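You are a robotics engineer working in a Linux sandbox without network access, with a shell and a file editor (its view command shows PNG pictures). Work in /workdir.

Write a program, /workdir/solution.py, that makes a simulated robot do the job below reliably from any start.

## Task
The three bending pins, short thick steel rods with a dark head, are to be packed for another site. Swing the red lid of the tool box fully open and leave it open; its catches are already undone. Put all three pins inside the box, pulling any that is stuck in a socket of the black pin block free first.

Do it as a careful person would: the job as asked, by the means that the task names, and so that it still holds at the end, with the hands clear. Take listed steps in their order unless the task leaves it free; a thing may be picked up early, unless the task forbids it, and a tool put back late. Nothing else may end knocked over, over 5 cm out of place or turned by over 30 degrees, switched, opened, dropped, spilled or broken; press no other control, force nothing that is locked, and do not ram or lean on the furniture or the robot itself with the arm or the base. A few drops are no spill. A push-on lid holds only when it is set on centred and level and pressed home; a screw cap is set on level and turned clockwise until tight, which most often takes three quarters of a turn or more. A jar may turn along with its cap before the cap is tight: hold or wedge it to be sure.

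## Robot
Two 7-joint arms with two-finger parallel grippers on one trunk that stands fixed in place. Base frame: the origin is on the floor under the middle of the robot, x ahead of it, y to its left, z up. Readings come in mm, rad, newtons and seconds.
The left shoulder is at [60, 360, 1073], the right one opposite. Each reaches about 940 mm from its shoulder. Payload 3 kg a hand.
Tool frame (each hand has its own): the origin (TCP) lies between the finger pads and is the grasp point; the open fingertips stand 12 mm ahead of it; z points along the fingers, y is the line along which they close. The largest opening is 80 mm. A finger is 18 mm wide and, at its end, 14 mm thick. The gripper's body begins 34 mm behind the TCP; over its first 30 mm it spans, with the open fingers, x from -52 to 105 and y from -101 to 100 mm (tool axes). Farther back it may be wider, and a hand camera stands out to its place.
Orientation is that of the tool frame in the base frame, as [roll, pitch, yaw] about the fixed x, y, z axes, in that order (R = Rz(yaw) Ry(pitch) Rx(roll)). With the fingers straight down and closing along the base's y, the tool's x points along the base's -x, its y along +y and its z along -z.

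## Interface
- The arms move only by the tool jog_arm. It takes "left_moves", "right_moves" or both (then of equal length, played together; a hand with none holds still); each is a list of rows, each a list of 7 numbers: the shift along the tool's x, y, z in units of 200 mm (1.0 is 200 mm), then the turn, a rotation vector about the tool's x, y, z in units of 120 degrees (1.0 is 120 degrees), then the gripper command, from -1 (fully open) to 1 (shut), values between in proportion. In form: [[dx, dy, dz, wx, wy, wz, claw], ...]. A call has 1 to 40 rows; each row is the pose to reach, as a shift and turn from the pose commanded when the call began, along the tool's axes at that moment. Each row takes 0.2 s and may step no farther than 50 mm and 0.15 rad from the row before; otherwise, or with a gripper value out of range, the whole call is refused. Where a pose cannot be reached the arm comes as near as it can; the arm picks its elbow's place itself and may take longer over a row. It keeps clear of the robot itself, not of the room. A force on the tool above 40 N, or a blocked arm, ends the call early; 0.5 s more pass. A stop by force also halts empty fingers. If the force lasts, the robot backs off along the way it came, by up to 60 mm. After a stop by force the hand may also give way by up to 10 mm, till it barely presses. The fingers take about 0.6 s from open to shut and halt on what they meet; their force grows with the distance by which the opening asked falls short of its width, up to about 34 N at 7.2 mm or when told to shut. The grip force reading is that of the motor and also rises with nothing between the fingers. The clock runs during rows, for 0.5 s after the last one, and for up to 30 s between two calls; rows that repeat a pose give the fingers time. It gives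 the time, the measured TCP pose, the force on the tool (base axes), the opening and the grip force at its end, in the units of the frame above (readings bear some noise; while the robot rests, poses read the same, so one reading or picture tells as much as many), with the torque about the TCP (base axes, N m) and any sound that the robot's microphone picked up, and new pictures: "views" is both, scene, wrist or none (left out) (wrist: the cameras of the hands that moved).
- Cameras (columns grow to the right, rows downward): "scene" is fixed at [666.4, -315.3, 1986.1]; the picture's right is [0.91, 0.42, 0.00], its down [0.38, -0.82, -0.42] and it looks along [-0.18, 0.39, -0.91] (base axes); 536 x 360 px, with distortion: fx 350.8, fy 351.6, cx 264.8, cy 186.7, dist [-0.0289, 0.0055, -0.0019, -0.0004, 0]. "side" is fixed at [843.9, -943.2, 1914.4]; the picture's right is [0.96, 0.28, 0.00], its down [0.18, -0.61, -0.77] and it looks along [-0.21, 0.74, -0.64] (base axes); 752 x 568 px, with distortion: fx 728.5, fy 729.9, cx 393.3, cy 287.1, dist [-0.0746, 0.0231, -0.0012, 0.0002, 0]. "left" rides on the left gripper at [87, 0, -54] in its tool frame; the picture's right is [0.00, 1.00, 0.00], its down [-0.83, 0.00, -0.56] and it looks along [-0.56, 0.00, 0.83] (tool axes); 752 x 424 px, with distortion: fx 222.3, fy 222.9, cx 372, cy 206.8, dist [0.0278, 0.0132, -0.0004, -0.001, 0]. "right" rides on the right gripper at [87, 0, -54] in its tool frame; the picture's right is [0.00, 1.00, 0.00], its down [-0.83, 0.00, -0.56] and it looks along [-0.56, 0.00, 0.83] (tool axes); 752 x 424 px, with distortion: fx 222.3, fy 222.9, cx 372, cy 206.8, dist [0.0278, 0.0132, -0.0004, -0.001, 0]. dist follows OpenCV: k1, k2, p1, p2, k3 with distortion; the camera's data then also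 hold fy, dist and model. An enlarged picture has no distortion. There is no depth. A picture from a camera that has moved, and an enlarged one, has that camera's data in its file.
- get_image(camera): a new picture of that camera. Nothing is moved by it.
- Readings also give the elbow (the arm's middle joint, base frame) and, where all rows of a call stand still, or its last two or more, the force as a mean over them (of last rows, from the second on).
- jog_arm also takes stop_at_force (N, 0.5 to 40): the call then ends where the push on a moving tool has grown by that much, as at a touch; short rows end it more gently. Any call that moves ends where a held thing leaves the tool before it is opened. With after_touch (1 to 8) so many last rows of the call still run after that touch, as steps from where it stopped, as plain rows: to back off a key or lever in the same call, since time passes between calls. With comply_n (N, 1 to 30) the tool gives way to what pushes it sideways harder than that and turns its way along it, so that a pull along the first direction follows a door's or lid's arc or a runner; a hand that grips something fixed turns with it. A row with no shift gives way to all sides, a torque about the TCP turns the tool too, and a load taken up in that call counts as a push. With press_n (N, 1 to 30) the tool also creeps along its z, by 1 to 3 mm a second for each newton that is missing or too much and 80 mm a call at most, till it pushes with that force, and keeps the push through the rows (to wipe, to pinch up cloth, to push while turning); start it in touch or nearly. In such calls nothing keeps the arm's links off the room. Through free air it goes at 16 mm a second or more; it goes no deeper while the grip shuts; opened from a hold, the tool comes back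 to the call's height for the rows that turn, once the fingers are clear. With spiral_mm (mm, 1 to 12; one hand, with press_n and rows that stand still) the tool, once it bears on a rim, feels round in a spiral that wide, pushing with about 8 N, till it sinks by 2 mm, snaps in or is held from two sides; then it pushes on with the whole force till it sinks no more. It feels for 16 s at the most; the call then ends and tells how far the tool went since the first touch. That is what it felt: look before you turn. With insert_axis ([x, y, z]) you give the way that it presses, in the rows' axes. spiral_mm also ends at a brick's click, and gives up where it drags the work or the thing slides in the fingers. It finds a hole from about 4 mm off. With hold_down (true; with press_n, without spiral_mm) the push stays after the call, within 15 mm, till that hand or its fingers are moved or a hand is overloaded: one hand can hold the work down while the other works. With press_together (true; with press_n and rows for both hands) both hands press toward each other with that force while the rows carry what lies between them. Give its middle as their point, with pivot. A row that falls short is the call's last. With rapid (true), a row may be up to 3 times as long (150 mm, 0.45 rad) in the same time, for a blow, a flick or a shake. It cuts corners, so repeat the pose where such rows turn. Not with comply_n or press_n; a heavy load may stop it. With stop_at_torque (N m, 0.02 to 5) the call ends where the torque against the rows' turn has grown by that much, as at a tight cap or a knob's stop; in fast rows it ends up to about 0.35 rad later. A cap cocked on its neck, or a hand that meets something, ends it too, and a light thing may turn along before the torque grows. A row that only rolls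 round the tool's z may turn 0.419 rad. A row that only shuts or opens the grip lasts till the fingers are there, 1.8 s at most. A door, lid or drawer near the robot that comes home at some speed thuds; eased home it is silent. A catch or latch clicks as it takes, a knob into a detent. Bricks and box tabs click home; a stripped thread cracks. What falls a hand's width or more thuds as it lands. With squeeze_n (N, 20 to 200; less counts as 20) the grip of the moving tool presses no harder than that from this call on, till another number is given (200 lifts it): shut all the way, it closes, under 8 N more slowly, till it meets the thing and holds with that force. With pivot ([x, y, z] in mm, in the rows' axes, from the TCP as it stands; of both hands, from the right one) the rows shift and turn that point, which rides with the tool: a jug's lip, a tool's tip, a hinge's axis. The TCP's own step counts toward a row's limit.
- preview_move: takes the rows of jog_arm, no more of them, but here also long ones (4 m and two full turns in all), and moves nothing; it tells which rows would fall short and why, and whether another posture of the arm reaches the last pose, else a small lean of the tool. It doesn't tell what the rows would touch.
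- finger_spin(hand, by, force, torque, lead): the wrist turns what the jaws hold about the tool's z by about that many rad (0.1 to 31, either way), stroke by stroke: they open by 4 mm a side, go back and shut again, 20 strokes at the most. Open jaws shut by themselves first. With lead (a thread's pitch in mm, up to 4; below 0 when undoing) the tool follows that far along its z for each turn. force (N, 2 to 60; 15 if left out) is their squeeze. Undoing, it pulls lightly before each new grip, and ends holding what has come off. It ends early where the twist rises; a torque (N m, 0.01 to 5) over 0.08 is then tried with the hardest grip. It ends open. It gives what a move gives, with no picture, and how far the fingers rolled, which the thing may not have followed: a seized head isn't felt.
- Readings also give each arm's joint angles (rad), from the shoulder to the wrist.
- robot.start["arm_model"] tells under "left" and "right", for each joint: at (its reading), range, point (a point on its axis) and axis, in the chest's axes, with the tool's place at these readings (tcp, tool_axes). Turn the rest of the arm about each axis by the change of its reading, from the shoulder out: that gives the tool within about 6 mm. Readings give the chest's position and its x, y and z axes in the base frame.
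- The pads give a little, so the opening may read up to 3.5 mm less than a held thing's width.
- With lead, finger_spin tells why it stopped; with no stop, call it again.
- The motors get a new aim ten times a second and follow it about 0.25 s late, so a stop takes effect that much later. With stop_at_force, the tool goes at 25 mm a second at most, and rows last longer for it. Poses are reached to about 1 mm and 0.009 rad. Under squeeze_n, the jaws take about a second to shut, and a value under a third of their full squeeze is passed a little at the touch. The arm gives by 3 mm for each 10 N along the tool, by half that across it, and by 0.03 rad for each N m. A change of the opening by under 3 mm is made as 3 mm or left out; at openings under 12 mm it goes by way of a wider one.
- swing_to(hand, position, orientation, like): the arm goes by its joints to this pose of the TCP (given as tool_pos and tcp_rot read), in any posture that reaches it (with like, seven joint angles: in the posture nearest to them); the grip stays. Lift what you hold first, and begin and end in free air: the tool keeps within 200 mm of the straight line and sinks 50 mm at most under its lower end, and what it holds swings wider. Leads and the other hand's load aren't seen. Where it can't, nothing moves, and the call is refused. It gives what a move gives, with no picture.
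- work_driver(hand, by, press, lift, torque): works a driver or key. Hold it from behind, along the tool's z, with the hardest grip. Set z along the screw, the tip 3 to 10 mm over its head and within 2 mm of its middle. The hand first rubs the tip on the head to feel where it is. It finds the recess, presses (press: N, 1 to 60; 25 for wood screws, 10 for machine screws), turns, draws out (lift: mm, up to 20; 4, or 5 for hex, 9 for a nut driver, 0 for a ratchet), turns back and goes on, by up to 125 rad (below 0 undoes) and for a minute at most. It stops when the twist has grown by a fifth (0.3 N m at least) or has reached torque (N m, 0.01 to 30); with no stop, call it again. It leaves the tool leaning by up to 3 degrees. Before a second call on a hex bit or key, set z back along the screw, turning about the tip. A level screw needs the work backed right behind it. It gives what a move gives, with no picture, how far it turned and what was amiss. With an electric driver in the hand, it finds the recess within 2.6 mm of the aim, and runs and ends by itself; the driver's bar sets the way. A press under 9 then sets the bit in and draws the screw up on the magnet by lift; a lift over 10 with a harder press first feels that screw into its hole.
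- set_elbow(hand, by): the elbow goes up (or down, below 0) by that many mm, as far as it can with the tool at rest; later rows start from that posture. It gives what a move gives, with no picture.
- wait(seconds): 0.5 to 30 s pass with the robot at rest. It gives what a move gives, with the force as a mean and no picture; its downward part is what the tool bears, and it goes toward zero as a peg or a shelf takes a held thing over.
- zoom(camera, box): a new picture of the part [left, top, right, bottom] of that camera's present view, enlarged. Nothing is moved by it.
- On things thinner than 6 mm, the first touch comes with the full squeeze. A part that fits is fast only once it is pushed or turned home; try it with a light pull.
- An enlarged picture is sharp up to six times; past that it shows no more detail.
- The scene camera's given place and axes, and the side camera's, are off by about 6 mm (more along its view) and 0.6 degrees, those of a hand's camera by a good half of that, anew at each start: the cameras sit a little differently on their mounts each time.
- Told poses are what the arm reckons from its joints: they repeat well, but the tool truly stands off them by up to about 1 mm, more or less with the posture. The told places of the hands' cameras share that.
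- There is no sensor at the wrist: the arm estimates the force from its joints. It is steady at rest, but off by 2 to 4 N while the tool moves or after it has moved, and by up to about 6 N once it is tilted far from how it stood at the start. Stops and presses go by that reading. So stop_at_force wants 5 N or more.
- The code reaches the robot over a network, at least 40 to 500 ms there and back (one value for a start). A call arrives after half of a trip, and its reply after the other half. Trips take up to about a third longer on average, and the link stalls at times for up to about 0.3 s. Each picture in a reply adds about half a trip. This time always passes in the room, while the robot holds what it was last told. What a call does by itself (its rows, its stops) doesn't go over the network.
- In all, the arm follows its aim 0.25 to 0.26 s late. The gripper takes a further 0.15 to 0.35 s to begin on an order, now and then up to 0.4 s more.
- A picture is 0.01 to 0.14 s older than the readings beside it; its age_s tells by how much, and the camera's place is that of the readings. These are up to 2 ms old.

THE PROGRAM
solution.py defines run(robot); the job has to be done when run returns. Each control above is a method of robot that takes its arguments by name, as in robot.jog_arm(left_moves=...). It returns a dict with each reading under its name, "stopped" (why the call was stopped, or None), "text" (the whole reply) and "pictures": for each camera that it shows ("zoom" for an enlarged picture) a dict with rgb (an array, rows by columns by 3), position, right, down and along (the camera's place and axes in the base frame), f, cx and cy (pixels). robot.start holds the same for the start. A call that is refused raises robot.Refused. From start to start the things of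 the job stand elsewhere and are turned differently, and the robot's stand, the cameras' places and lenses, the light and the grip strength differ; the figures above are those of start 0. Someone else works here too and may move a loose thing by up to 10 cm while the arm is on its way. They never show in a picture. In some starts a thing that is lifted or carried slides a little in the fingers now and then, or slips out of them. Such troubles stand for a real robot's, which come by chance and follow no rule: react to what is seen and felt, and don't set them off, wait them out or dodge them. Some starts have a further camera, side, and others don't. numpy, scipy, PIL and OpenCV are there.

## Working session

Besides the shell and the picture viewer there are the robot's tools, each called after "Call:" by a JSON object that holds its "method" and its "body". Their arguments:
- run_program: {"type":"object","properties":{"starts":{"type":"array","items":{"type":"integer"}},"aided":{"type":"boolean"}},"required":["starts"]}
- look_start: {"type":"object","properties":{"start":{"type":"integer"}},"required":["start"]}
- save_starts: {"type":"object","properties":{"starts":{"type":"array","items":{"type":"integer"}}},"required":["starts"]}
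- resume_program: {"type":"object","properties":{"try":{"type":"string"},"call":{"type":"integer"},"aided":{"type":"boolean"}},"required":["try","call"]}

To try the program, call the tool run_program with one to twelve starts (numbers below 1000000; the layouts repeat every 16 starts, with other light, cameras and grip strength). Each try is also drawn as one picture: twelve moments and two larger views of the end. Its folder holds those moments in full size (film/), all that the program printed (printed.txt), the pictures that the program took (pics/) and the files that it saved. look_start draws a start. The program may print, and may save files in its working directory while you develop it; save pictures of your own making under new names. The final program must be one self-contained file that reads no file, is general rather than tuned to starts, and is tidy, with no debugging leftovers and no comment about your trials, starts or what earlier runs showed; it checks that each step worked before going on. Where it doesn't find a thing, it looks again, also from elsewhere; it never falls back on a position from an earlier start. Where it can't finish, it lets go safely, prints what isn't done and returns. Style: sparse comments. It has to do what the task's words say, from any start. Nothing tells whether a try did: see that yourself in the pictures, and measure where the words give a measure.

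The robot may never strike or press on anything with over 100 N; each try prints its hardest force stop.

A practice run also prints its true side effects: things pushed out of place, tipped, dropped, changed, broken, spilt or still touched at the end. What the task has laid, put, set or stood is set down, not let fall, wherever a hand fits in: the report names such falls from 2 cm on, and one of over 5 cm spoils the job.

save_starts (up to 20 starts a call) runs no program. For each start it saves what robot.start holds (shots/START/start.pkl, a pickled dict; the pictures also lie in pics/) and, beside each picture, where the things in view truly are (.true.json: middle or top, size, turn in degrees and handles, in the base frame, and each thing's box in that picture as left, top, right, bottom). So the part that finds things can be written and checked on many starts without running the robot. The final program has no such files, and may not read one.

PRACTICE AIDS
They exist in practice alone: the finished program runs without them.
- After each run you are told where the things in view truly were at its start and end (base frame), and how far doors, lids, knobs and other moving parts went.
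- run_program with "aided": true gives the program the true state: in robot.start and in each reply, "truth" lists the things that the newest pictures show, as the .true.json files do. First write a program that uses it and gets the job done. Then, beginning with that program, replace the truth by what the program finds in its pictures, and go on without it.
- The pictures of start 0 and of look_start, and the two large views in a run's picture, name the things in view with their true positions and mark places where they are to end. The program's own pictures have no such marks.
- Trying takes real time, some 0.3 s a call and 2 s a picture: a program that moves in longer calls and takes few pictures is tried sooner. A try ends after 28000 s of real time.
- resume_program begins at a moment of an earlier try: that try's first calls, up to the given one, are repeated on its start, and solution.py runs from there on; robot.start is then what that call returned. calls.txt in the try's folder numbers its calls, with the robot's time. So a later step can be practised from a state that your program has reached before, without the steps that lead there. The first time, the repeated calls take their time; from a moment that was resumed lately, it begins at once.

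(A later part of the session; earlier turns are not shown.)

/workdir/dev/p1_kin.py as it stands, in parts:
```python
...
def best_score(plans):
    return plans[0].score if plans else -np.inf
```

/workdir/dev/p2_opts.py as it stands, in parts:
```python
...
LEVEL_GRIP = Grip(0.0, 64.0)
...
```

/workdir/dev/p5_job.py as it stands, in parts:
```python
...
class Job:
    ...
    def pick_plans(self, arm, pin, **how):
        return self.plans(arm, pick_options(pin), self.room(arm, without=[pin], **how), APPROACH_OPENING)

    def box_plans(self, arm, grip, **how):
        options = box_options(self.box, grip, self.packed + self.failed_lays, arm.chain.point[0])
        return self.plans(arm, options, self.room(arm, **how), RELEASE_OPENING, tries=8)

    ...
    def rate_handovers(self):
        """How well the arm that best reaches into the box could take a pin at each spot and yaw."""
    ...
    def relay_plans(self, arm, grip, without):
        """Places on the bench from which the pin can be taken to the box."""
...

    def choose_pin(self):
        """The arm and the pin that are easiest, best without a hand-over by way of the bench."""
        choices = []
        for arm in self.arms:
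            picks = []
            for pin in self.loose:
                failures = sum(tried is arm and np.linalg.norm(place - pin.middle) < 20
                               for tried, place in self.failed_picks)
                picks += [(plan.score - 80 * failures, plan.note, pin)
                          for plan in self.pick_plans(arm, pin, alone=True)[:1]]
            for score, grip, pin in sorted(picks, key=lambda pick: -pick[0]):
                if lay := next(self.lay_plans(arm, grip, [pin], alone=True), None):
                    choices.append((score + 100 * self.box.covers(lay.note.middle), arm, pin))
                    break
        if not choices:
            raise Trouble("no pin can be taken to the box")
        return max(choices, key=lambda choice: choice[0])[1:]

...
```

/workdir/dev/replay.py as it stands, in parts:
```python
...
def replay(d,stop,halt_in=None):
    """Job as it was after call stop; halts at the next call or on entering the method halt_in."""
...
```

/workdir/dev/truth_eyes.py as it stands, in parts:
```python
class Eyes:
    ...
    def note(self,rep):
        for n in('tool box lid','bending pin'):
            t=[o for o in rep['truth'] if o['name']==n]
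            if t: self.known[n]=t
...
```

```bash
cd /workdir/dev; python3 events.py '010_*' | grep -v "lay \[" | cut -c1-200; python3 showlog.py 010_start211 40 60 | sed 's/attempt\/next_step\///' | cut -c1-150; cat > t_r1.py <<'E'
from replay import *
job,G=replay('010_start211',int(sys.argv[1]),'choose_pin'); globals().update({k:v for k,v in G.items() if not k.startswith('__')})
print(job.box,job.loose,job.packed)
for arm in job.arms: print(arm.side,[round(best_score(job.box_plans(arm,LEVEL_GRIP,alone=True)),1) for _ in range(2)])
print(job.handovers and len(job.handovers))
H=job.rate_handovers(); print(len(H),sorted({(int(k[0]),int(k[1])) for k in H}))
for pin in job.loose:
    for arm in job.arms:
        P=job.pick_plans(arm,pin,alone=True); print('   ',arm.side,[(round(p.score),round(p.gap),p.note) for p in P[:1]])
        if P: print('       relay',[(round(p.score),round(p.gap),p.note.middle) for p in job.relay_plans(arm,P[0].note,[pin])[:3]])
E
```

```text
010_start211 cpu 40 max 22
   5 l take_stock [(570, -267, 910), (748, -180, 965), (748, -80, 965)]
   50 l lay  [ 497.  229. 1103.] -> [497. 229. 928.] [-1.  0.  0.] stopped in row 25 (left hand): the force on the tool changed by as muc
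010_start215 cpu 31 max 5
   4 l take_stock [(570, -317, 910), (748, -230, 965), (748, -130, 965)]
   101 r find_pins [(524, 201, 915), (580, 195, 915), (601, -231, 911)]
010_start216 cpu 26 max 5
   5 l take_stock [(570, -267, 910), (748, -180, 965), (748, -80, 965)]
010_start217 cpu 23 max 4
   3 l take_stock [(520, -317, 910), (698, -230, 965), (698, -130, 965)]
010_start218 cpu 23 max 5
   5 l take_stock [(570, -267, 910), (748, -180, 965), (748, -80, 965)]
010_start219 cpu 32 max 5
   4 l take_stock [(570, -317, 910), (748, -230, 965), (748, -130, 965)]
   44 r lay/travel LOST [ 588. -322.  963.] -> [ 574. -220. 1018.] [-1.  2.  3.] stopped (right hand): the held thing left the tool; the commanded pose
   49 l take_stock [(642, -210, 911), (748, -230, 965), (748, -130, 965)]
010_start220 cpu 25 max 6
   4 l take_stock [(570, -267, 910), (748, -180, 965), (748, -80, 965)]
010_start221 cpu 23 max 4
   4 l take_stock [(620, -267, 910), (798, -180, 965), (798, -80, 965)]
   97 r lay/travel dq 0.54
   103 r lay  [ 537.  123. 1135.] -> [542. 111. 935.] [ 0. -1. -2.] stopped in row 30 (right hand): the force on the tool changed by as mu
   107 r lay  [ 638.  130. 1134.] -> [639. 118. 943.] [ 1. -1.  1.] stopped in row 30 (right hand): the force on the tool changed by as mu
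010_start222 cpu 36 max 8
   5 l take_stock [(570, -267, 910), (748, -180, 965), (748, -80, 965)]
   47 lay/travel REFUSED it found no way there; nothing moved
   90 l lay/travel LOST [ 532. -200. 1142.] -> [ 556. -154. 1167.] [-2. -2.  1.] stopped (left hand): the held thing left the tool; the commanded pose 
   90 l lay/travel dq 0.65
   90 l lay/travel ['heard: thud']
   95 l take_stock [(497, 309, 915), (560, -20, 911), (575, 315, 915)]
   118 l pick/pull_free LOST [566. -26. 914.] -> [567. -26. 964.] [ 0. -1. -0.] stopped in row 10 (left hand): the held thing left the tool; the comma
   126 l take_stock [(497, 309, 915), (558, -8, 911), (575, 315, 915)]
010_start223 cpu 24 max 5
   4 l take_stock [(570, -317, 910), (748, -230, 965), (748, -130, 965)]
40  get_ l pick/aim_at_pin cpu0.0 [[748, -180, 965], [748, -80, 965], [570, -267, 910]]
41 94.4 jog_ l pick cpu0.2 p[ 570 -270  921] F[ 0 -1  1] op42.2 n6
42 96.4 jog_ l pick/set_fingers cpu0.0 p[ 570 -270  921] F[ 0 -2  2] op18.2 n5
43 99.0 jog_ l pick/pull_free cpu0.0 p[ 570 -270  971] F[ 0  1 -4] op18.2 n10
44 102.0 swin l lay/travel cpu1.3 p[ 482 -231 1300] F[ 1  0 -2] op18.2 dq0.08
45 104.6 swin l lay/travel cpu0.0 p[ 582    7 1331] F[ 0 -2 -2] op17.9 dq0.05
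46 106.4 swin l lay/travel cpu0.0 p[ 524  170 1330] F[-1 -1 -2] op17.9 dq0.01
47 108.3 swin l lay/travel cpu0.0 p[ 407  266 1300] F[ 0  0 -2] op17.9 dq0.01
48 109.8 swin l lay/travel cpu0.0 p[ 497  229 1103] F[-2  1 -1] op17.9 dq0.03
49  get_ l lay cpu0.0 [[748, -180, 965], [748, -80, 965], [496, 223, 1090]]
50 118.4 jog_ l lay cpu0.1 p[497 229 928] F[-1  0  0] op17.9 n25 STOP stopped in row 25 (left hand): the force on the tool changed by as much as was a
51 120.3 jog_ l lay/set_fingers cpu0.0 p[496 229 928] F[0 0 1] op30.0 n5
52 123.3 jog_ l lay cpu0.0 p[ 496  229 1102] F[-1  0 -1] op30.0 n12
53  get_ l lay cpu0.0 [[748, -180, 965], [748, -80, 965], [497, 223, 915]]
54 146.8 swin l attempt/park/travel cpu22.1 p[ 436  352 1265] F[-1 -2  0] op30.0 dq0.02
55 148.2 swin l attempt/park/travel cpu0.0 p[ 280  470 1380] F[1 0 1] op30.0 dq0.01
```

```bash
cd /workdir/dev; python3 t_r1.py 53 2>&1 | cut -c1-700;  python3 showlog.py 010_start221 78 116 | sed 's/attempt\/next_step\///' | cut -c1-170
```

```text
Box(origin=array([558.97, 190.77, 900.  ]), yaw=np.float64(1.399546566091604), lid=1.8325957145940461) [Pin(top=array([ 749.12, -179.88, 1023.  ]), way=array([-0., -0., -1.])), Pin(top=array([ 749.12,  -79.88, 1023.  ]), way=array([-0., -0., -1.]))] [Pin(top=array([506.79, 288.08, 915.  ]), way=array([-0.17, -0.99,  0.  ]))]
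right [-inf, -inf]
left [np.float64(28.1), np.float64(28.1)]
201
212 [(520, -240), (520, -210), (520, -180), (520, -150), (520, -120), (520, -90), (550, -240), (550, -210), (550, -180), (550, -150), (550, -120), (550, -90), (580, -270), (580, -240), (580, -210), (580, -180), (580, -150), (580, -120), (610, -270), (610, -240), (610, -210), (610, -180), (610, -150), (610, 390), (610, 420), (640, -270), (640, -240), (640, -210), (640, -150), (640, 390), (640, 420), (640, 450), (640, 480), (640, 510), (640, 540), (640, 570), (670, 390), (670, 420), (670, 450), (670, 480), (670, 510), (670, 540), (670, 570), (700, 420), (700, 450), (700, 480), (700, 510), (700, 540), (700, 570), (700, 600)]
    right [(31, 14, Grip(slope=1.1344640137963142, reach=87.0, head_first=False))]
       relay []
    left []
    right [(29, 14, Grip(slope=1.1344640137963142, reach=87.0, head_first=False))]
       relay []
    left []
78 172.3 jog_ r lay/set_fingers cpu0.0 p[620 168 923] F[ 0  0 -2] op30.4 n5
79 175.5 jog_ r lay cpu0.0 p[ 620  168 1108] F[ 2 -1  0] op30.4 n13
80  get_ r lay cpu0.0 [[559, 137, 915], [798, -80, 965], [623, 162, 915]]
81 181.7 swin r pick/travel cpu4.3 p[ 556   36 1376] F[ 1 -1  0] op30.4 dq0.05
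82 184.1 swin r pick/travel cpu0.0 p[ 646  -46 1314] F[1 0 0] op30.4 dq0.03
83 185.7 swin r pick/travel cpu0.0 p[ 691 -126 1300] F[ 1  0 -1] op30.4 dq0.01
84 187.3 swin r pick/travel cpu0.0 p[ 701 -198 1334] F[ 1  0 -1] op30.4 dq0.02
85 189.6 swin r pick/travel cpu0.0 p[ 799 -128 1061] F[ 1  0 -2] op30.4 dq0.00
86 192.4 jog_ r pick/set_fingers cpu0.0 p[ 799 -127 1061] F[ 0  0 -1] op42.3 n5
87  get_ r pick/aim_at_pin cpu0.0 [[559, 137, 915], [798, -80, 965], [623, 162, 915]]
88 194.9 jog_ r pick cpu0.0 p[ 799 -105 1027] F[ 0  0 -1] op42.3 n4
89  get_ r pick/aim_at_pin cpu0.0 [[559, 137, 915], [798, -80, 965], [623, 162, 915]]
90 197.7 jog_ r pick cpu0.0 p[799 -81 995] F[ 1 -1  0] op42.3 n5
91 199.7 jog_ r pick/set_fingers cpu0.0 p[798 -81 995] F[ 1 -2 -2] op18.8 n5
92 202.6 jog_ r pick/pull_free cpu0.0 p[ 798  -81 1050] F[ 1  0 -4] op18.8 n11
93 205.7 swin r lay/travel cpu1.4 p[ 666 -194 1340] F[ 1 -1 -4] op18.8 dq0.05
94 207.3 swin r lay/travel cpu0.0 p[ 631 -119 1324] F[ 2  0 -4] op18.8 dq0.02
95 208.9 swin r lay/travel cpu0.0 p[ 584  -70 1337] F[ 1  0 -4] op18.8 dq0.01
96 210.5 swin r lay/travel cpu0.0 p[ 537  -43 1361] F[ 2 -1 -3] op18.8 dq0.12
97 212.1 swin r lay/travel cpu0.0 p[ 502  -34 1379] F[ 1  0 -3] op18.8 dq0.54
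98 214.5 swin r lay/travel cpu0.0 p[ 484  -31 1375] F[ 2  1 -4] op18.8 dq0.01
99 216.2 swin r lay/travel cpu0.0 p[ 479  -16 1340] F[ 0  0 -3] op18.8 dq0.01
100 217.8 swin r lay/travel cpu0.0 p[ 462   73 1314] F[ 1  0 -2] op18.8 dq0.07
101 220.0 swin r lay/travel cpu0.0 p[ 537  123 1135] F[ 1  0 -3] op18.8 dq0.07
102  get_ r lay cpu0.0 [[559, 137, 915], [529, 141, 1112], [623, 162, 915]]
103 229.9 jog_ r lay cpu0.1 p[542 111 935] F[ 0 -1 -2] op18.6 n30 STOP stopped in row 30 (right hand): the force on the tool changed by as much as was asked; the commande
104 234.2 jog_ r lay cpu0.0 p[ 544  113 1134] F[ 1  0 -3] op18.6 n14
105 235.8 swin r lay/travel cpu0.5 p[ 638  130 1134] F[ 1 -1 -3] op18.6 dq0.04
106  get_ r lay cpu0.0 [[560, 137, 914], [637, 158, 1128], [623, 162, 915]]
107 245.7 jog_ r lay cpu0.1 p[639 118 943] F[ 1 -1  1] op18.6 n30 STOP stopped in row 30 (right hand): the force on the tool changed by as much as was asked; the commande
108 248.9 jog_ r lay cpu0.0 p[ 638  118 1133] F[ 0  0 -3] op18.6 n13
109 250.8 swin r lay/travel cpu0.5 p[ 529  123 1134] F[ 2  0 -4] op18.6 dq0.04
110  get_ r lay cpu0.0 [[560, 137, 914], [518, 148, 1129], [622, 162, 914]]
111 260.5 jog_ r lay cpu0.1 p[535 110 920] F[0 0 0] op18.3 n30
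112 262.4 jog_ r lay/set_fingers cpu0.0 p[535 110 918] F[ 2 -1  0] op30.2 n5
113 266.0 jog_ r lay cpu0.0 p[ 535  110 1134] F[ 2 -1  0] op30.2 n15
114  get_ r lay cpu0.0 [[565, 140, 914], [526, 136, 915], [622, 162, 914]]
115 268.0 swin r take_stock/find_box/look_at_box/look/park/travel cpu0.3 p[ 520  -12 1276] F[ 2  0 -1] op30.2 dq0.03
116 270.2 swin r take_stock/find_box/look_at_box/look/park/travel cpu0.0 p[ 438 -182 1434] F[ 1  0 -1] op30.2 dq0.05
```

```bash
cd /workdir/dev && ls -la && cat build.sh && wc -l p*.py && cat p0_head.py p1_kin.py p2_opts.py
```

```text
total 296
drwxr-xr-x 2 agent agent  4096 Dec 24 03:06 .
drwxr-xr-x 8 agent agent  4096 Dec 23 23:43 ..
-rw-r--r-- 1 agent agent  2806 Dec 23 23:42 base.py
-rwxr-xr-x 1 agent agent   356 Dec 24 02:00 build.sh
-rw-r--r-- 1 agent agent  1749 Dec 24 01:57 common.py
-rw-r--r-- 1 agent agent  2454 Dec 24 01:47 data.py
-rw-r--r-- 1 agent agent   639 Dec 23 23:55 dbg.py
-rw-r--r-- 1 agent agent  1629 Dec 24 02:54 events.py
-rw-r--r-- 1 agent agent   860 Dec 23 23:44 geo.py
-rw-r--r-- 1 agent agent  1468 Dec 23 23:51 kin0.py
-rw-r--r-- 1 agent agent  1208 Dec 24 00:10 logproxy.py
-rw-r--r-- 1 agent agent  5446 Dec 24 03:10 mock.py
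-rw-r--r-- 1 agent agent  1437 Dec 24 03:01 mockrun.py
-rw-r--r-- 1 agent agent   725 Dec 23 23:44 mont.py
-rw-r--r-- 1 agent agent   415 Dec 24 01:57 onlevel.txt
-rw-r--r-- 1 agent agent  7472 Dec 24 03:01 p0_head.py
-rw-r--r-- 1 agent agent  8352 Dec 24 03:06 p1_kin.py
-rw-r--r-- 1 agent agent  6774 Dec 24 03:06 p2_opts.py
-rw-r--r-- 1 agent agent  5424 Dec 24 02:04 p3_arm.py
-rw-r--r-- 1 agent agent  8205 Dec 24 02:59 p4a_view.py
-rw-r--r-- 1 agent agent 10825 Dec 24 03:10 p4b_find.py
-rw-r--r-- 1 agent agent 21749 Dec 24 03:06 p5_job.py
-rw-r--r-- 1 agent agent  1117 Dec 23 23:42 probe1.py
-rw-r--r-- 1 agent agent  1712 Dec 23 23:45 probe2.py
-rw-r--r-- 1 agent agent  1318 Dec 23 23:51 probe3.py
-rw-r--r-- 1 agent agent  3860 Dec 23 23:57 probe4.py
-rw-r--r-- 1 agent agent  2524 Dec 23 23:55 reach.py
-rw-r--r-- 1 agent agent  1574 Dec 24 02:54 replay.py
-rw-r--r-- 1 agent agent  1372 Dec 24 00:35 showlog.py
-rw-r--r-- 1 agent agent  1301 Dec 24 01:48 t_body.py
-rw-r--r-- 1 agent agent   801 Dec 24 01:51 t_clut.py
-rw-r--r-- 1 agent agent  1633 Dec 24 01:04 t_col.py
-rw-r--r-- 1 agent agent  1141 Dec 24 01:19 t_find1.py
-rw-r--r-- 1 agent agent  3260 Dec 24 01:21 t_find2.py
-rw-r--r-- 1 agent agent  1626 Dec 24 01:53 t_find3.py
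-rw-r--r-- 1 agent agent  1511 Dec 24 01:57 t_find4.py
-rw-r--r-- 1 agent agent   847 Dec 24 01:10 t_fit1.py
-rw-r--r-- 1 agent agent   325 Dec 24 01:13 t_fit2.py
-rw-r--r-- 1 agent agent   363 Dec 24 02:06 t_h.py
-rw-r--r-- 1 agent agent   694 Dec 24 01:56 t_lay.py
-rw-r--r-- 1 agent agent  1122 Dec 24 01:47 t_lid.py
-rw-r--r-- 1 agent agent  1211 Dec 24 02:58 t_map.py
-rw-r--r-- 1 agent agent   402 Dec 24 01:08 t_off.py
-rw-r--r-- 1 agent agent   730 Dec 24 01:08 t_off2.py
-rw-r--r-- 1 agent agent  1140 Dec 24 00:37 t_pad0.py
-rw-r--r-- 1 agent agent  1678 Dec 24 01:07 t_pad1.py
-rw-r--r-- 1 agent agent   733 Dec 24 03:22 t_r1.py
-rw-r--r-- 1 agent agent   900 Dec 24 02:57 t_r2.py
-rw-r--r-- 1 agent agent  1840 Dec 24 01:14 t_shape.py
-rw-r--r-- 1 agent agent  2262 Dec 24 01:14 t_shape2.py
-rw-r--r-- 1 agent agent   872 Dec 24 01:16 t_shape3.py
-rw-r--r-- 1 agent agent   764 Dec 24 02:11 t_st.py
-rw-r--r-- 1 agent agent   869 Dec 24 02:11 t_st2.py
-rw-r--r-- 1 agent agent   308 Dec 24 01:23 t_tab.py
-rw-r--r-- 1 agent agent   712 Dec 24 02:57 t_tab2.py
-rw-r--r-- 1 agent agent   848 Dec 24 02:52 t_v.py
-rw-r--r-- 1 agent agent  1097 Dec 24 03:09 t_wt.py
-rw-r--r-- 1 agent agent  2185 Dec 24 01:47 truth_eyes.py
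-rw-r--r-- 1 agent agent   862 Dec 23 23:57 util.py
#!/bin/bash
cd /workdir/dev
parts="p0_head.py p1_kin.py p2_opts.py p4a_view.py p4b_find.py p3_arm.py p5_job.py"
[ "$1" = log ] && parts="$parts logproxy.py"
python3 - $parts <<'PY'
import sys,ast
s='\n\n\n'.join(open(f).read().strip('\n') for f in sys.argv[1:])+'\n'
ast.parse(s); open('/workdir/solution.py','w').write(s); print(s.count('\n'),'lines')
PY
  222 p0_head.py
  160 p1_kin.py
  165 p2_opts.py
  112 p3_arm.py
  163 p4a_view.py
  228 p4b_find.py
  458 p5_job.py
   23 probe1.py
   34 probe2.py
   20 probe3.py
   52 probe4.py
 1637 total
"""Opens the tool box by the tab of its lid and lays the three bending pins inside.

Lengths are in mm and angles in rad, in the robot's base frame unless said otherwise.
"""
from dataclasses import dataclass, replace
from itertools import product

import cv2
import numpy as np
from scipy import ndimage
from scipy.spatial.transform import Rotation

X, Y, Z = np.eye(3)
DEG = np.pi / 180

# Tool box, in its own frame: x to the front, y along the hinge, z up from the bench.
BOX_HALF = (103.0, 198.5)
WALL, FLOOR, RIM, LID_TOP, HANDLE_TOP = 4.0, 4.0, 124.0, 176.0, 210.0
HINGE = np.array([-105.5, 0.0, RIM])
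TAB = np.array([113.0, 0.0, 130.0])
TAB_HALF = np.array([7.5, 35.0, 5.0])
LID_UPRIGHT, LID_OPEN = 83 * DEG, 105 * DEG

# Pins and pin block.
PINS = 3
PIN_LENGTH, HEAD_LENGTH, SHAFT_RADIUS, HEAD_RADIUS = 115.0, 15.0, 10.0, 12.5
LYING_HEIGHT = 11.0
BLOCK_HALF = (74.0, 25.0)
BLOCK_PLATE, SOCKET_TOP, SOCKET_PITCH, SOCKET_RADIUS = 8.0, 45.0, 50.0, 17.5

FINGERTIP = 12.0
CAMERA = np.array([87.0, 0.0, -54.0])
PAD_EDGE = np.array([(9.5, 4, 9.4), (9.5, 9, 9.4), (9.5, 9, -4.6), (-9.5, 9, -4.6), (-9.5, 4, -4.6)])
BENCH = 900.0
WANTED_GAP = 14.0
JOINT_WEIGHTS = np.array([1, 1, 1, 1, 0.7, 0.7, 0.4])


class Trouble(Exception):
    """A step did not work; the caller may look again and retry."""


def unit(v):
    v = np.asarray(v, float)
    return v / np.linalg.norm(v, axis=-1, keepdims=True)


def turn(axis, angle):
    return Rotation.from_rotvec(np.asarray(axis, float) * angle).as_matrix()


def heading(angle):
    return np.array([np.cos(angle), np.sin(angle), 0.0])


def hand_frame(yaw, pitch=0.0, roll=0.0):
    """Fingers down, camera side toward yaw; pitch raises the camera side."""
    x = heading(yaw)
    return np.column_stack([x, np.cross(-Z, x), -Z]) @ turn(X, roll) @ turn(Y, pitch)


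def blend(a, b, t):
    spin = Rotation.from_matrix(a[1].T @ b[1]).as_rotvec()
    return a[0] + (b[0] - a[0]) * t, a[1] @ turn(spin, t)


def solid(centre, half, axes=np.eye(3)):
    return np.asarray(centre, float), axes, np.asarray(half, float)


def distance_to(points, solids):
    nearest = np.full(points.shape[:-1], np.inf)
    for centre, axes, half in solids:
        q = np.abs((points - centre) @ axes) - half
        outside = np.sqrt((np.maximum(q, 0) ** 2).sum(-1))
        nearest = np.minimum(nearest, outside + np.minimum(q.max(-1), 0))
    return nearest


def slab(half_x, half_y, radius, height):
    """Points round a level rectangle with rounded corners."""
    return np.array([[(half_x - radius) * a, (half_y - radius) * b, height] + heading(angle) * [a, b, 0] * radius
                     for a in (-1, 1) for b in (-1, 1) for angle in np.linspace(0, np.pi / 2, 4)])


def rod(start, end, radius):
    """Points round the two ends of a cylinder."""
    way = unit(end - start)
    side = unit(np.cross(way, X if abs(way[2]) > 0.8 else Z))
    angles = np.linspace(0, 2 * np.pi, 16, endpoint=False)[:, None]
    ring = radius * (side * np.cos(angles) + np.cross(way, side) * np.sin(angles))
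    return np.vstack([start + ring, end + ring])


BODY_SHAPE = np.vstack([slab(*BOX_HALF, 15, z) for z in (0, RIM)])
LID_SHAPE = np.vstack([slab(104.5, 199.5, 15, RIM), slab(104.5, 199.5, 15, LID_TOP - 5),
                       slab(100, 196, 11, LID_TOP + 1)])
TAB_SHAPE = TAB + np.vstack([slab(*TAB_HALF[:2], 2, z * TAB_HALF[2]) for z in (-1, 1)])


@dataclass
class Box:
    origin: np.ndarray
    yaw: float
    lid: float = 0.0

    @property
    def axes(self):
        return turn(Z, self.yaw)

    @property
    def lid_axes(self):
        return self.axes @ turn(Y, -self.lid)

    def on_body(self, local):
        return self.origin + np.asarray(local, float) @ self.axes.T

    def on_lid(self, local):
        return self.on_body(HINGE) + (np.asarray(local, float) - HINGE) @ self.lid_axes.T

    def local(self, point):
        return (point - self.origin) @ self.axes

    @property
    def middle(self):
        return self.origin

    def moved(self, shift, spin):
        return Box(self.origin + shift, self.yaw + spin[2], self.lid)

    def edges(self, view):
        yield "red", view.outline(self.on_lid(LID_SHAPE), 10)
        if self.lid:
            yield "dark", view.outline(self.on_body(BODY_SHAPE), 10)
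        else:  # seen at a low angle, the lid's sides mirror the bench and don't look red
            yield "red", view.outline(self.on_lid(LID_SHAPE[LID_SHAPE[:, 2] > RIM + 10]), 10)
        yield "red", view.outline(self.on_lid(TAB_SHAPE), 2.5)

    def covers(self, points):
        return (np.abs(self.local(points)[..., :2]) < BOX_HALF).all(-1)

    def screens(self):
        return self.solids() + [solid(self.on_body(Z * RIM / 2), [*BOX_HALF, RIM / 2], self.axes)]

    def solids(self):
        a, b = BOX_HALF
        body = []
        for s in (-1, 1):
            body += [([s * (a - WALL / 2), 0, RIM / 2], [WALL / 2, b, RIM / 2]),
                     ([0, s * (b - WALL / 2), RIM / 2], [a, WALL / 2, RIM / 2]),
                     ([a + 25, s * 112, 86], [25, 22, 14])]
        lid = [([0, 0, (RIM + LID_TOP) / 2], [a + 1.5, b + 1, (LID_TOP - RIM) / 2]),
               ([0, 0, (LID_TOP + HANDLE_TOP) / 2], [10, 76, (HANDLE_TOP - LID_TOP) / 2])]
        if self.lid == LID_OPEN:
            lid.append((TAB, [TAB_HALF[0], 135, TAB_HALF[2]]))
        return ([solid(self.on_body(c), h, self.axes) for c, h in body]
                + [solid(self.on_lid(c), h, self.lid_axes) for c, h in lid])


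@dataclass(eq=False)
class Pin:
    top: np.ndarray
    way: np.ndarray

    def at(self, length):
        return self.top + self.way * length

    @property
    def middle(self):
        return self.at(PIN_LENGTH / 2)

    @property
    def yaw(self):
        return np.arctan2(self.way[1], self.way[0])

    @property
    def upright(self):
        return self.way[2] < -0.8

    def moved(self, shift, spin):
        way = turn(spin, 1) @ self.way
        return Pin(self.middle + shift - way * PIN_LENGTH / 2, way)

    def edges(self, view):
        yield "dark", view.outline(rod(self.top, self.at(HEAD_LENGTH), HEAD_RADIUS - 1), 2)
        if self.upright:
            yield "dark", view.outline(rod(self.at(78), self.at(PIN_LENGTH), SOCKET_RADIUS), 4)
        else:
            # The shaft's flanks mirror the wood, so only a narrower band looks like steel.
            yield "not wood", view.outline(rod(self.at(HEAD_LENGTH), self.at(PIN_LENGTH - 1), 7), 3)

    def solids(self):
        side = unit(np.cross(self.way, X if self.upright else Z))
        axes = np.column_stack([self.way, side, np.cross(self.way, side)])
        return [solid(self.middle, [PIN_LENGTH / 2, HEAD_RADIUS, HEAD_RADIUS], axes)]


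@dataclass
class Block:
    origin: np.ndarray
    yaw: float

    @property
    def middle(self):
        return self.origin

    def moved(self, shift, spin):
        return Block(self.origin + shift, self.yaw + spin[2])

    def edges(self, view):
        plate = np.vstack([slab(*BLOCK_HALF, 1, z) for z in (0, BLOCK_PLATE)])
        yield "dark", view.outline(self.origin + plate @ turn(Z, self.yaw).T, 4)
        for socket in self.sockets():
            yield "dark", view.outline(rod(socket + Z * BLOCK_PLATE, socket + Z * SOCKET_TOP, SOCKET_RADIUS), 4)

    def sockets(self):
        return [self.origin + heading(self.yaw) * SOCKET_PITCH * k for k in (-1, 0, 1)]

    def solids(self):
        return [solid(self.origin, [*BLOCK_HALF, SOCKET_TOP], turn(Z, self.yaw))]


class Chain:
    """Kinematics of one arm, for many postures at once, and its shape as spheres."""

    def __init__(self, start, side):
        model = start["arm_model"][side]
        chest = np.array(start["chest axes"]).T
        place = np.array(start["chest position"])
        self.mirror = 1 if side == "right" else -1
        self.rest = np.array(model["at"])
        self.low, self.high = np.array(model["range"]).T
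        self.point = np.array(model["point"]) @ chest.T + place
        self.axis = unit(model["axis"]) @ chest.T
        self.tcp = chest @ model["tcp"] + place
        self.tool = Rotation.from_matrix(chest @ np.array(model["tool_axes"]).T).as_matrix()
        self.cross = np.array([np.cross(np.eye(3), a) for a in self.axis])
        self.arm_spheres = self._arm_spheres()

    def _arm_spheres(self):
        shoulder, _, upper, elbow, wrist = self.point[:5]
        forearm = self.axis[4] * np.sign(self.axis[4] @ (elbow - wrist))
        inner = self.axis[5] * self.mirror
        spheres = [(2, shoulder + (upper - shoulder) * t, 62) for t in (0.3, 0.55, 0.8)]
        spheres += [(3, elbow + self.axis[3] * s, 62) for s in (-50, 0, 50)]
        spheres += [(4, wrist + forearm * t, 58) for t in (0, 160, 210, 260, 310)]
        spheres += [(4, wrist + forearm * t + inner * s, r)
                    for t, s, r in ((0, 50, 55), (0, 88, 45), (50, 90, 42), (100, 85, 42), (150, 55, 48))]
        spheres += [(5, self.tcp - self.tool[:, 2] * t, r) for t, r in ((165, 46), (205, 52), (245, 46))]
        return [np.array(column) for column in zip(*spheres)]

    def hand_spheres(self, opening, load=()):
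        """Rows of x, y, z, radius in the tool frame; the fingers and the load come last."""
        body = [(0, y, -54, 21) for y in np.linspace(-81, 81, 10)]
        body += [(0, y, -84, 25) for y in np.linspace(-77, 77, 7)]
        body += [(0, 0, -120, 45), (-34, 0, -56, 20), (-34, 0, -86, 20), (93, 0, -62, 21), (62, 0, -82, 12)]
        body += [(t, -t * self.mirror, -120, r) for t, r in ((30, 34), (55, 28))]
        ends = [(0, s * (opening / 2 + y), z, r)
                for s in (-1, 1) for y, z, r in ((6, 3, 9), (9, -10, 10), (14, -24, 12))]
        return np.array(body + ends + list(load), float), len(body)

    def links(self, postures):
        angle = (postures - self.rest)[..., None, None]
        R = np.eye(3) + np.sin(angle) * self.cross + (1 - np.cos(angle)) * (self.cross @ self.cross)
        t = self.point - (R @ self.point[:, :, None])[..., 0]
        for i in range(1, 7):
            t[:, i] = t[:, i - 1] + (R[:, i - 1] @ t[:, i, :, None])[..., 0]
            R[:, i] = R[:, i - 1] @ R[:, i]
        return R, t

    def forward(self, postures):
        R, t = self.links(np.atleast_2d(postures))
        return R[:, 6] @ self.tcp + t[:, 6], R[:, 6] @ self.tool

    def solve(self, postures, place, frame, rounds):
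        """Least-motion steps toward the poses; gives the postures and whether they got there."""
        for _ in range(rounds):
            R, t = self.links(postures)
            tcp = R[:, 6] @ self.tcp + t[:, 6]
            D = frame @ (R[:, 6] @ self.tool).transpose(0, 2, 1)
            spin = (D[:, [2, 0, 1], [1, 2, 0]] - D[:, [1, 2, 0], [2, 0, 1]]) / 2
            angle = np.arctan2(np.linalg.norm(spin, axis=1), (np.trace(D, axis1=1, axis2=2) - 1) / 2)
            error = np.hstack([(place - tcp) / 300, unit(spin + 1e-12) * angle[:, None]])
            axis = (R @ self.axis[:, :, None])[..., 0]
            lever = tcp[:, None] - (R @ self.point[:, :, None])[..., 0] - t
            J = np.concatenate([np.cross(axis, lever) / 300, axis], 2)
            step = (J @ np.linalg.solve(J.transpose(0, 2, 1) @ J + 1e-3 * np.eye(6), error[..., None]))[..., 0]
            step /= np.maximum(1, np.abs(step).max(1, keepdims=True) / 0.5)
            postures = np.clip(postures + step, self.low, self.high)
        return postures, np.linalg.norm(error, axis=1) < 4e-3

    def seeds(self, place, frame, rng):
        """Varied elbow-up postures that point the arm and the hand roughly the right way."""
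        n = len(place)
        offset = place - self.point[0]
        bearing = np.arctan2(offset[:, 1], offset[:, 0]) * self.mirror
        swivel = rng.uniform(-1.5, 1.5, n)
        postures = np.column_stack([bearing - 0.8 * swivel, rng.uniform(0.1, 0.8, n), swivel, rng.uniform(1.1, 2, n),
                                    -0.5 * swivel, rng.uniform(1, 1.8, n), np.zeros(n)])
        side = np.einsum("nij,ni->nj", self.forward(postures)[1], frame[:, :, 0])
        middle = (self.low[6] + self.high[6]) / 2 + rng.uniform(-0.7, 0.7, n)
        twist = np.arctan2(side[:, 1], side[:, 0]) * self.mirror
        postures[:, 6] = (twist - middle + np.pi) % (2 * np.pi) - np.pi + middle
        return np.clip(postures, self.low, self.high)

    def joint_room(self, postures):
        room = np.minimum(postures - self.low, self.high - postures).min(1)
        return np.minimum(room, postures[:, 3] - 0.55)  # the arm is straight near 0.47

    def spheres(self, postures, hand):
        R, t = self.links(postures)
        link, centre, radius = self.arm_spheres
        arm = (R[:, link] @ centre[:, :, None])[..., 0] + t[:, link]
        tool = (hand[:, :3] @ self.tool.T + self.tcp) @ R[:, 6].transpose(0, 2, 1) + t[:, 6, None]
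        return np.concatenate([arm, tool], 1), np.concatenate([radius + 12, hand[:, 3]])


@dataclass
class Room:
    """What one arm has to keep clear of. The fingers and their load may come down to the bench."""
    bench: float
    solids: list
    other_arm: tuple
    worktop: object

    def clearance(self, chain, postures, hand, with_fingers=True):
        shape, n_body = hand
        centres, radii = chain.spheres(postures, shape if with_fingers else shape[:n_body])
        gaps = distance_to(centres, self.solids) - radii
        n = len(chain.arm_spheres[0]) + n_body
        over = centres[:, :n, 2] - self.bench - FLOOR
        if self.worktop:
            over = np.minimum(over, self.worktop.clearance(centres[:, :n]))
        gaps[:, :n] = np.minimum(gaps[:, :n], over - radii[:n])
        others, other_radii = self.other_arm
        square = (centres ** 2).sum(-1)[..., None] - 2 * centres @ others.T + (others ** 2).sum(-1)
        apart = (np.sqrt(np.maximum(square, 0)) - other_radii).min(-1) - radii - 20
        return np.minimum(gaps, apart).min(1)


@dataclass
class Plan:
    score: float
    gap: float
    poses: list
    postures: np.ndarray
    note: object


def best_plans(chain, options, rooms, hand, rng, now, with_fingers=True, tries=12, keep=8):
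    """Ranks options (cost, poses, note), each followed from several first postures."""
    steps = len(options[0][1])
    rooms = rooms if isinstance(rooms, list) else [rooms] * steps
    places = np.array([[p for p, _ in poses] for _, poses, _ in options])
    frames = np.array([[R for _, R in poses] for _, poses, _ in options])
    which = np.repeat(np.arange(len(options)), tries)
    postures = chain.seeds(places[which, 0], frames[which, 0], rng)
    postures[::tries] = now
    path = np.zeros((len(which), 0, 7))
    gap = np.full(len(which), WANTED_GAP)
    slack = np.full(len(which), 0.3)
    for k in range(steps):
        postures, reached = chain.solve(postures, places[which, k], frames[which, k], 5 if k else 18)
        slack = np.minimum(slack, chain.joint_room(postures))
        good = reached & (slack > 0.08)
        if good.any():
            gap[good] = np.minimum(gap[good], rooms[k].clearance(chain, postures[good], hand, with_fingers))
        good &= gap > 1
        path = np.concatenate([path, postures[:, None]], 1)[good]
        which, postures, gap, slack = which[good], postures[good], gap[good], slack[good]
        if not good.any():
            return []
    cost = np.array([option[0] for option in options])[which]
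    elbow = chain.spheres(path[:, 0], hand[0])[0][:, 4, 2] - chain.point[0, 2]
    score = (25 * np.sqrt(gap / WANTED_GAP) + 30 * slack - cost - np.abs(path[:, 0] - now).sum(1) * 0.6
             - np.abs(path[:, :, 2]).max(1) * 2 - np.maximum(0, 170 - elbow) * 0.1)
    return [Plan(score[i], gap[i], options[which[i]][1], path[i], options[which[i]][2])
            for i in np.argsort(-score)[:keep]]


def best_score(plans):
    return plans[0].score if plans else -np.inf
TAB_GRIP = TAB + [3.0, 0, 0]
PAD_CORNER = np.array([4.0, 0.0, 7.0])
NECK, HEAD = 28.0, 9.0
APPROACH_OPENING, RELEASE_OPENING = 42.0, 30.0
PIN_SPACING = 46.0
PITCHES, YAWS = (0, 15, -12, 30), range(0, 360, 30)


@dataclass
class Grip:
    """A pin in the pads: its end on the camera's side lies reach from the TCP and dips by slope."""
    slope: float
    reach: float
    head_first: bool = False

    def load(self):
        way = np.array([np.cos(self.slope), 0, np.sin(self.slope)])
        return [(*(way * t), 12) for t in np.linspace(self.reach - PIN_LENGTH + 10, self.reach - 10, 6)]

    def laid(self, spot, yaw):
        way = heading(yaw)
        end = spot + way * self.reach + Z * LYING_HEIGHT
        return Pin(end, -way) if self.head_first else Pin(end - way * PIN_LENGTH, way)


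LEVEL_GRIP = Grip(0.0, 64.0)


def is_pin_wide(opening):
    return 14 < opening < 29


def backed_off(pose, distance):
    return pose[0] - pose[1][:, 2] * distance, pose[1]


def raised(pose, height):
    return pose[0] + Z * height, pose[1]


def tip_drop(frame, opening):
    """How far under the TCP the lowest corner of the fingertips is."""
    return np.abs(frame[2]) @ [9, opening / 2 + 14, FINGERTIP]


def lid_swing(box, first_lean, last_lean, side, steps):
    """The pads pinch the tab's two ends with their leading corner, and the tab swivels between them."""
    poses = []
    for t in np.linspace(box.lid / LID_OPEN, 1, steps):
        lean = first_lean + (last_lean - first_lean) * t
        frame = hand_frame(box.yaw + (np.pi if side > 0 else 0), lean * side)
        grip = replace(box, lid=t * LID_OPEN).on_lid(TAB_GRIP)
        poses.append((grip - frame @ (PAD_CORNER * [side, 1, 1]), frame))
    return poses


def lid_options(box):
    options = []
    for side, leans in ((1, (22, 30, 40)), (-1, (32, 40, 48))):
        for first in leans:
            for last in (60, 45, 30, 15, 0, -15):
                note = first * DEG, last * DEG, side
                swing = lid_swing(box, *note, 9)
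                poses = [backed_off(swing[0], 90)] + swing + [backed_off(swing[-1], 40)]
                options.append((abs(first - 30) * 0.1 + abs(last - 5) * 0.1 + (side < 0) * 3, poses, note))
    return options


def wall_options(box, shift):
    """Poses that take the front wall by its rim and slide the box: above, grip, shifted, above."""
    options = []
    for y in (0, -40, 40):
        for side in (1, -1):
            for pitch in (0, 15, -15, 30):
                frame = hand_frame(box.yaw + side * np.pi / 2, pitch * DEG)
                grip = box.on_body([BOX_HALF[0] - WALL / 2, y, RIM - 12]), frame
                end = grip[0] + shift, frame
                options.append((abs(y) * 0.1 + abs(pitch) * 0.1, [raised(grip, 60), grip, end, raised(end, 60)], None))
    return options


def standing_options(pin):
    options = []
    for yaw in np.arange(0, 360, 15) * DEG:
        for length, lean in ((NECK, 15), (NECK, 25), (NECK, 35), (NECK, 45), (HEAD, 20), (HEAD, 35)):
            grip = pin.at(length), hand_frame(yaw, -lean * DEG)
            poses = [backed_off(grip, 80), backed_off(grip, 40), grip, raised(grip, 30), raised(grip, 55)]
            options.append((abs(lean - 25) * 0.15 + (length == HEAD) * 9, poses,
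                            Grip((90 - lean) * DEG, PIN_LENGTH - length)))
    return options


def lying_option(pin, head_first, pitch, roll, reach):
    frame = hand_frame(pin.yaw + np.pi * head_first, pitch * DEG, roll * DEG)
    height = tip_drop(frame, APPROACH_OPENING) + 2 - LYING_HEIGHT
    grip = pin.at(reach if head_first else PIN_LENGTH - reach) + Z * height, frame
    poses = [raised(grip, 110), raised(grip, 45), grip, raised(grip, 20), raised(grip, 50)]
    cost = abs(pitch) * 0.15 + abs(roll) * 0.7 + ((reach - 64) / 9) ** 2
    return cost, poses, Grip(pitch * DEG, reach, head_first)


def pick_options(pin):
    """Poses: above, close above, grip, half lifted, lifted."""
    if pin.upright:
        return standing_options(pin)
    ways = product((False, True), PITCHES, (0, -8, 8), (64, 76, 55, 90, 30))
    return [lying_option(pin, *way) for way in ways]


def lay_poses(spot, yaw, roll, grip, height):
    """Lowers a held pin from over height till it lies level with the TCP over spot.

    A sloping pin is set down on its end and swivels in the pads as the hand sinks.
    """
    first = np.clip(grip.slope, 0, 48 * DEG)
    poses = []
    for t in np.linspace(1, 0, 5):
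        dip, frame = first * t, hand_frame(yaw, max(grip.slope - first, 0) * t, roll)
        rise = max(grip.reach * np.sin(dip) + SHAFT_RADIUS * np.cos(dip),
                   tip_drop(frame, RELEASE_OPENING) + 2.5 + 25 * t)
        poses.append((spot + heading(yaw) * grip.reach * (1 - np.cos(dip)) * 0.5 + Z * rise, frame))
    return [raised(poses[0], height + 35), raised(poses[0], height / 2 + 10)] + poses


def gap_between(a, b):
    along = np.linspace(0, PIN_LENGTH, 12)[:, None]
    return np.linalg.norm(a.at(along)[:, None, :2] - b.at(along)[None, :, :2], axis=2).min()


def crowding(pin, others):
    return sum(max(0, PIN_SPACING - gap_between(pin, other)) for other in others)


def box_options(box, grip, taken, shoulder):
    """Places across the box, filled from the end nearest to the arm."""
    near = np.sign(box.local(shoulder)[1])
    options = []
    for y, way, (skew, roll) in product(np.linspace(-84, 84, 22), (1, -1),
                                        ((0, 0), (0, -10), (0, 10), (-20, 0), (20, 0))):
        yaw = box.yaw + (way < 0) * np.pi + skew * DEG
        spot = box.on_body([-27 * way, y, FLOOR])
        laid = grip.laid(spot, yaw)
        if max(abs(box.local(laid.at(end))[0]) for end in (0, PIN_LENGTH)) < BOX_HALF[0] - WALL - 10:
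            cost = (84 - y * near) * 0.06 + abs(roll) * 0.5 + abs(skew) * 0.3 + 3 * crowding(laid, taken)
            options.append((cost, lay_poses(spot, yaw, roll * DEG, grip, RIM), laid))
    return options


def bench_option(cost, middle, yaw, grip):
    spot = middle - heading(yaw) * (grip.reach - PIN_LENGTH / 2)
    return cost, lay_poses(spot, yaw, 0, grip, 50), grip.laid(spot, yaw)


def look_options(target, yaws, distance, elevations=(67, 55, 78)):
    """Hand poses whose camera has the target well clear of the fingers. yaws: (cost, yaw)."""
    options = []
    for cost, yaw in yaws:
        for rank, elevation in enumerate(np.array(elevations) * DEG):
            for scale in (1.0, 0.85, 1.15):
                frame = hand_frame(yaw, elevation - 67 * DEG)
                camera = target + distance * scale * (heading(yaw) * np.cos(elevation) + Z * np.sin(elevation))
                options.append((cost + 2 * rank + 15 * abs(scale - 1), [(camera - frame @ CAMERA, frame)], None))
    return options
```

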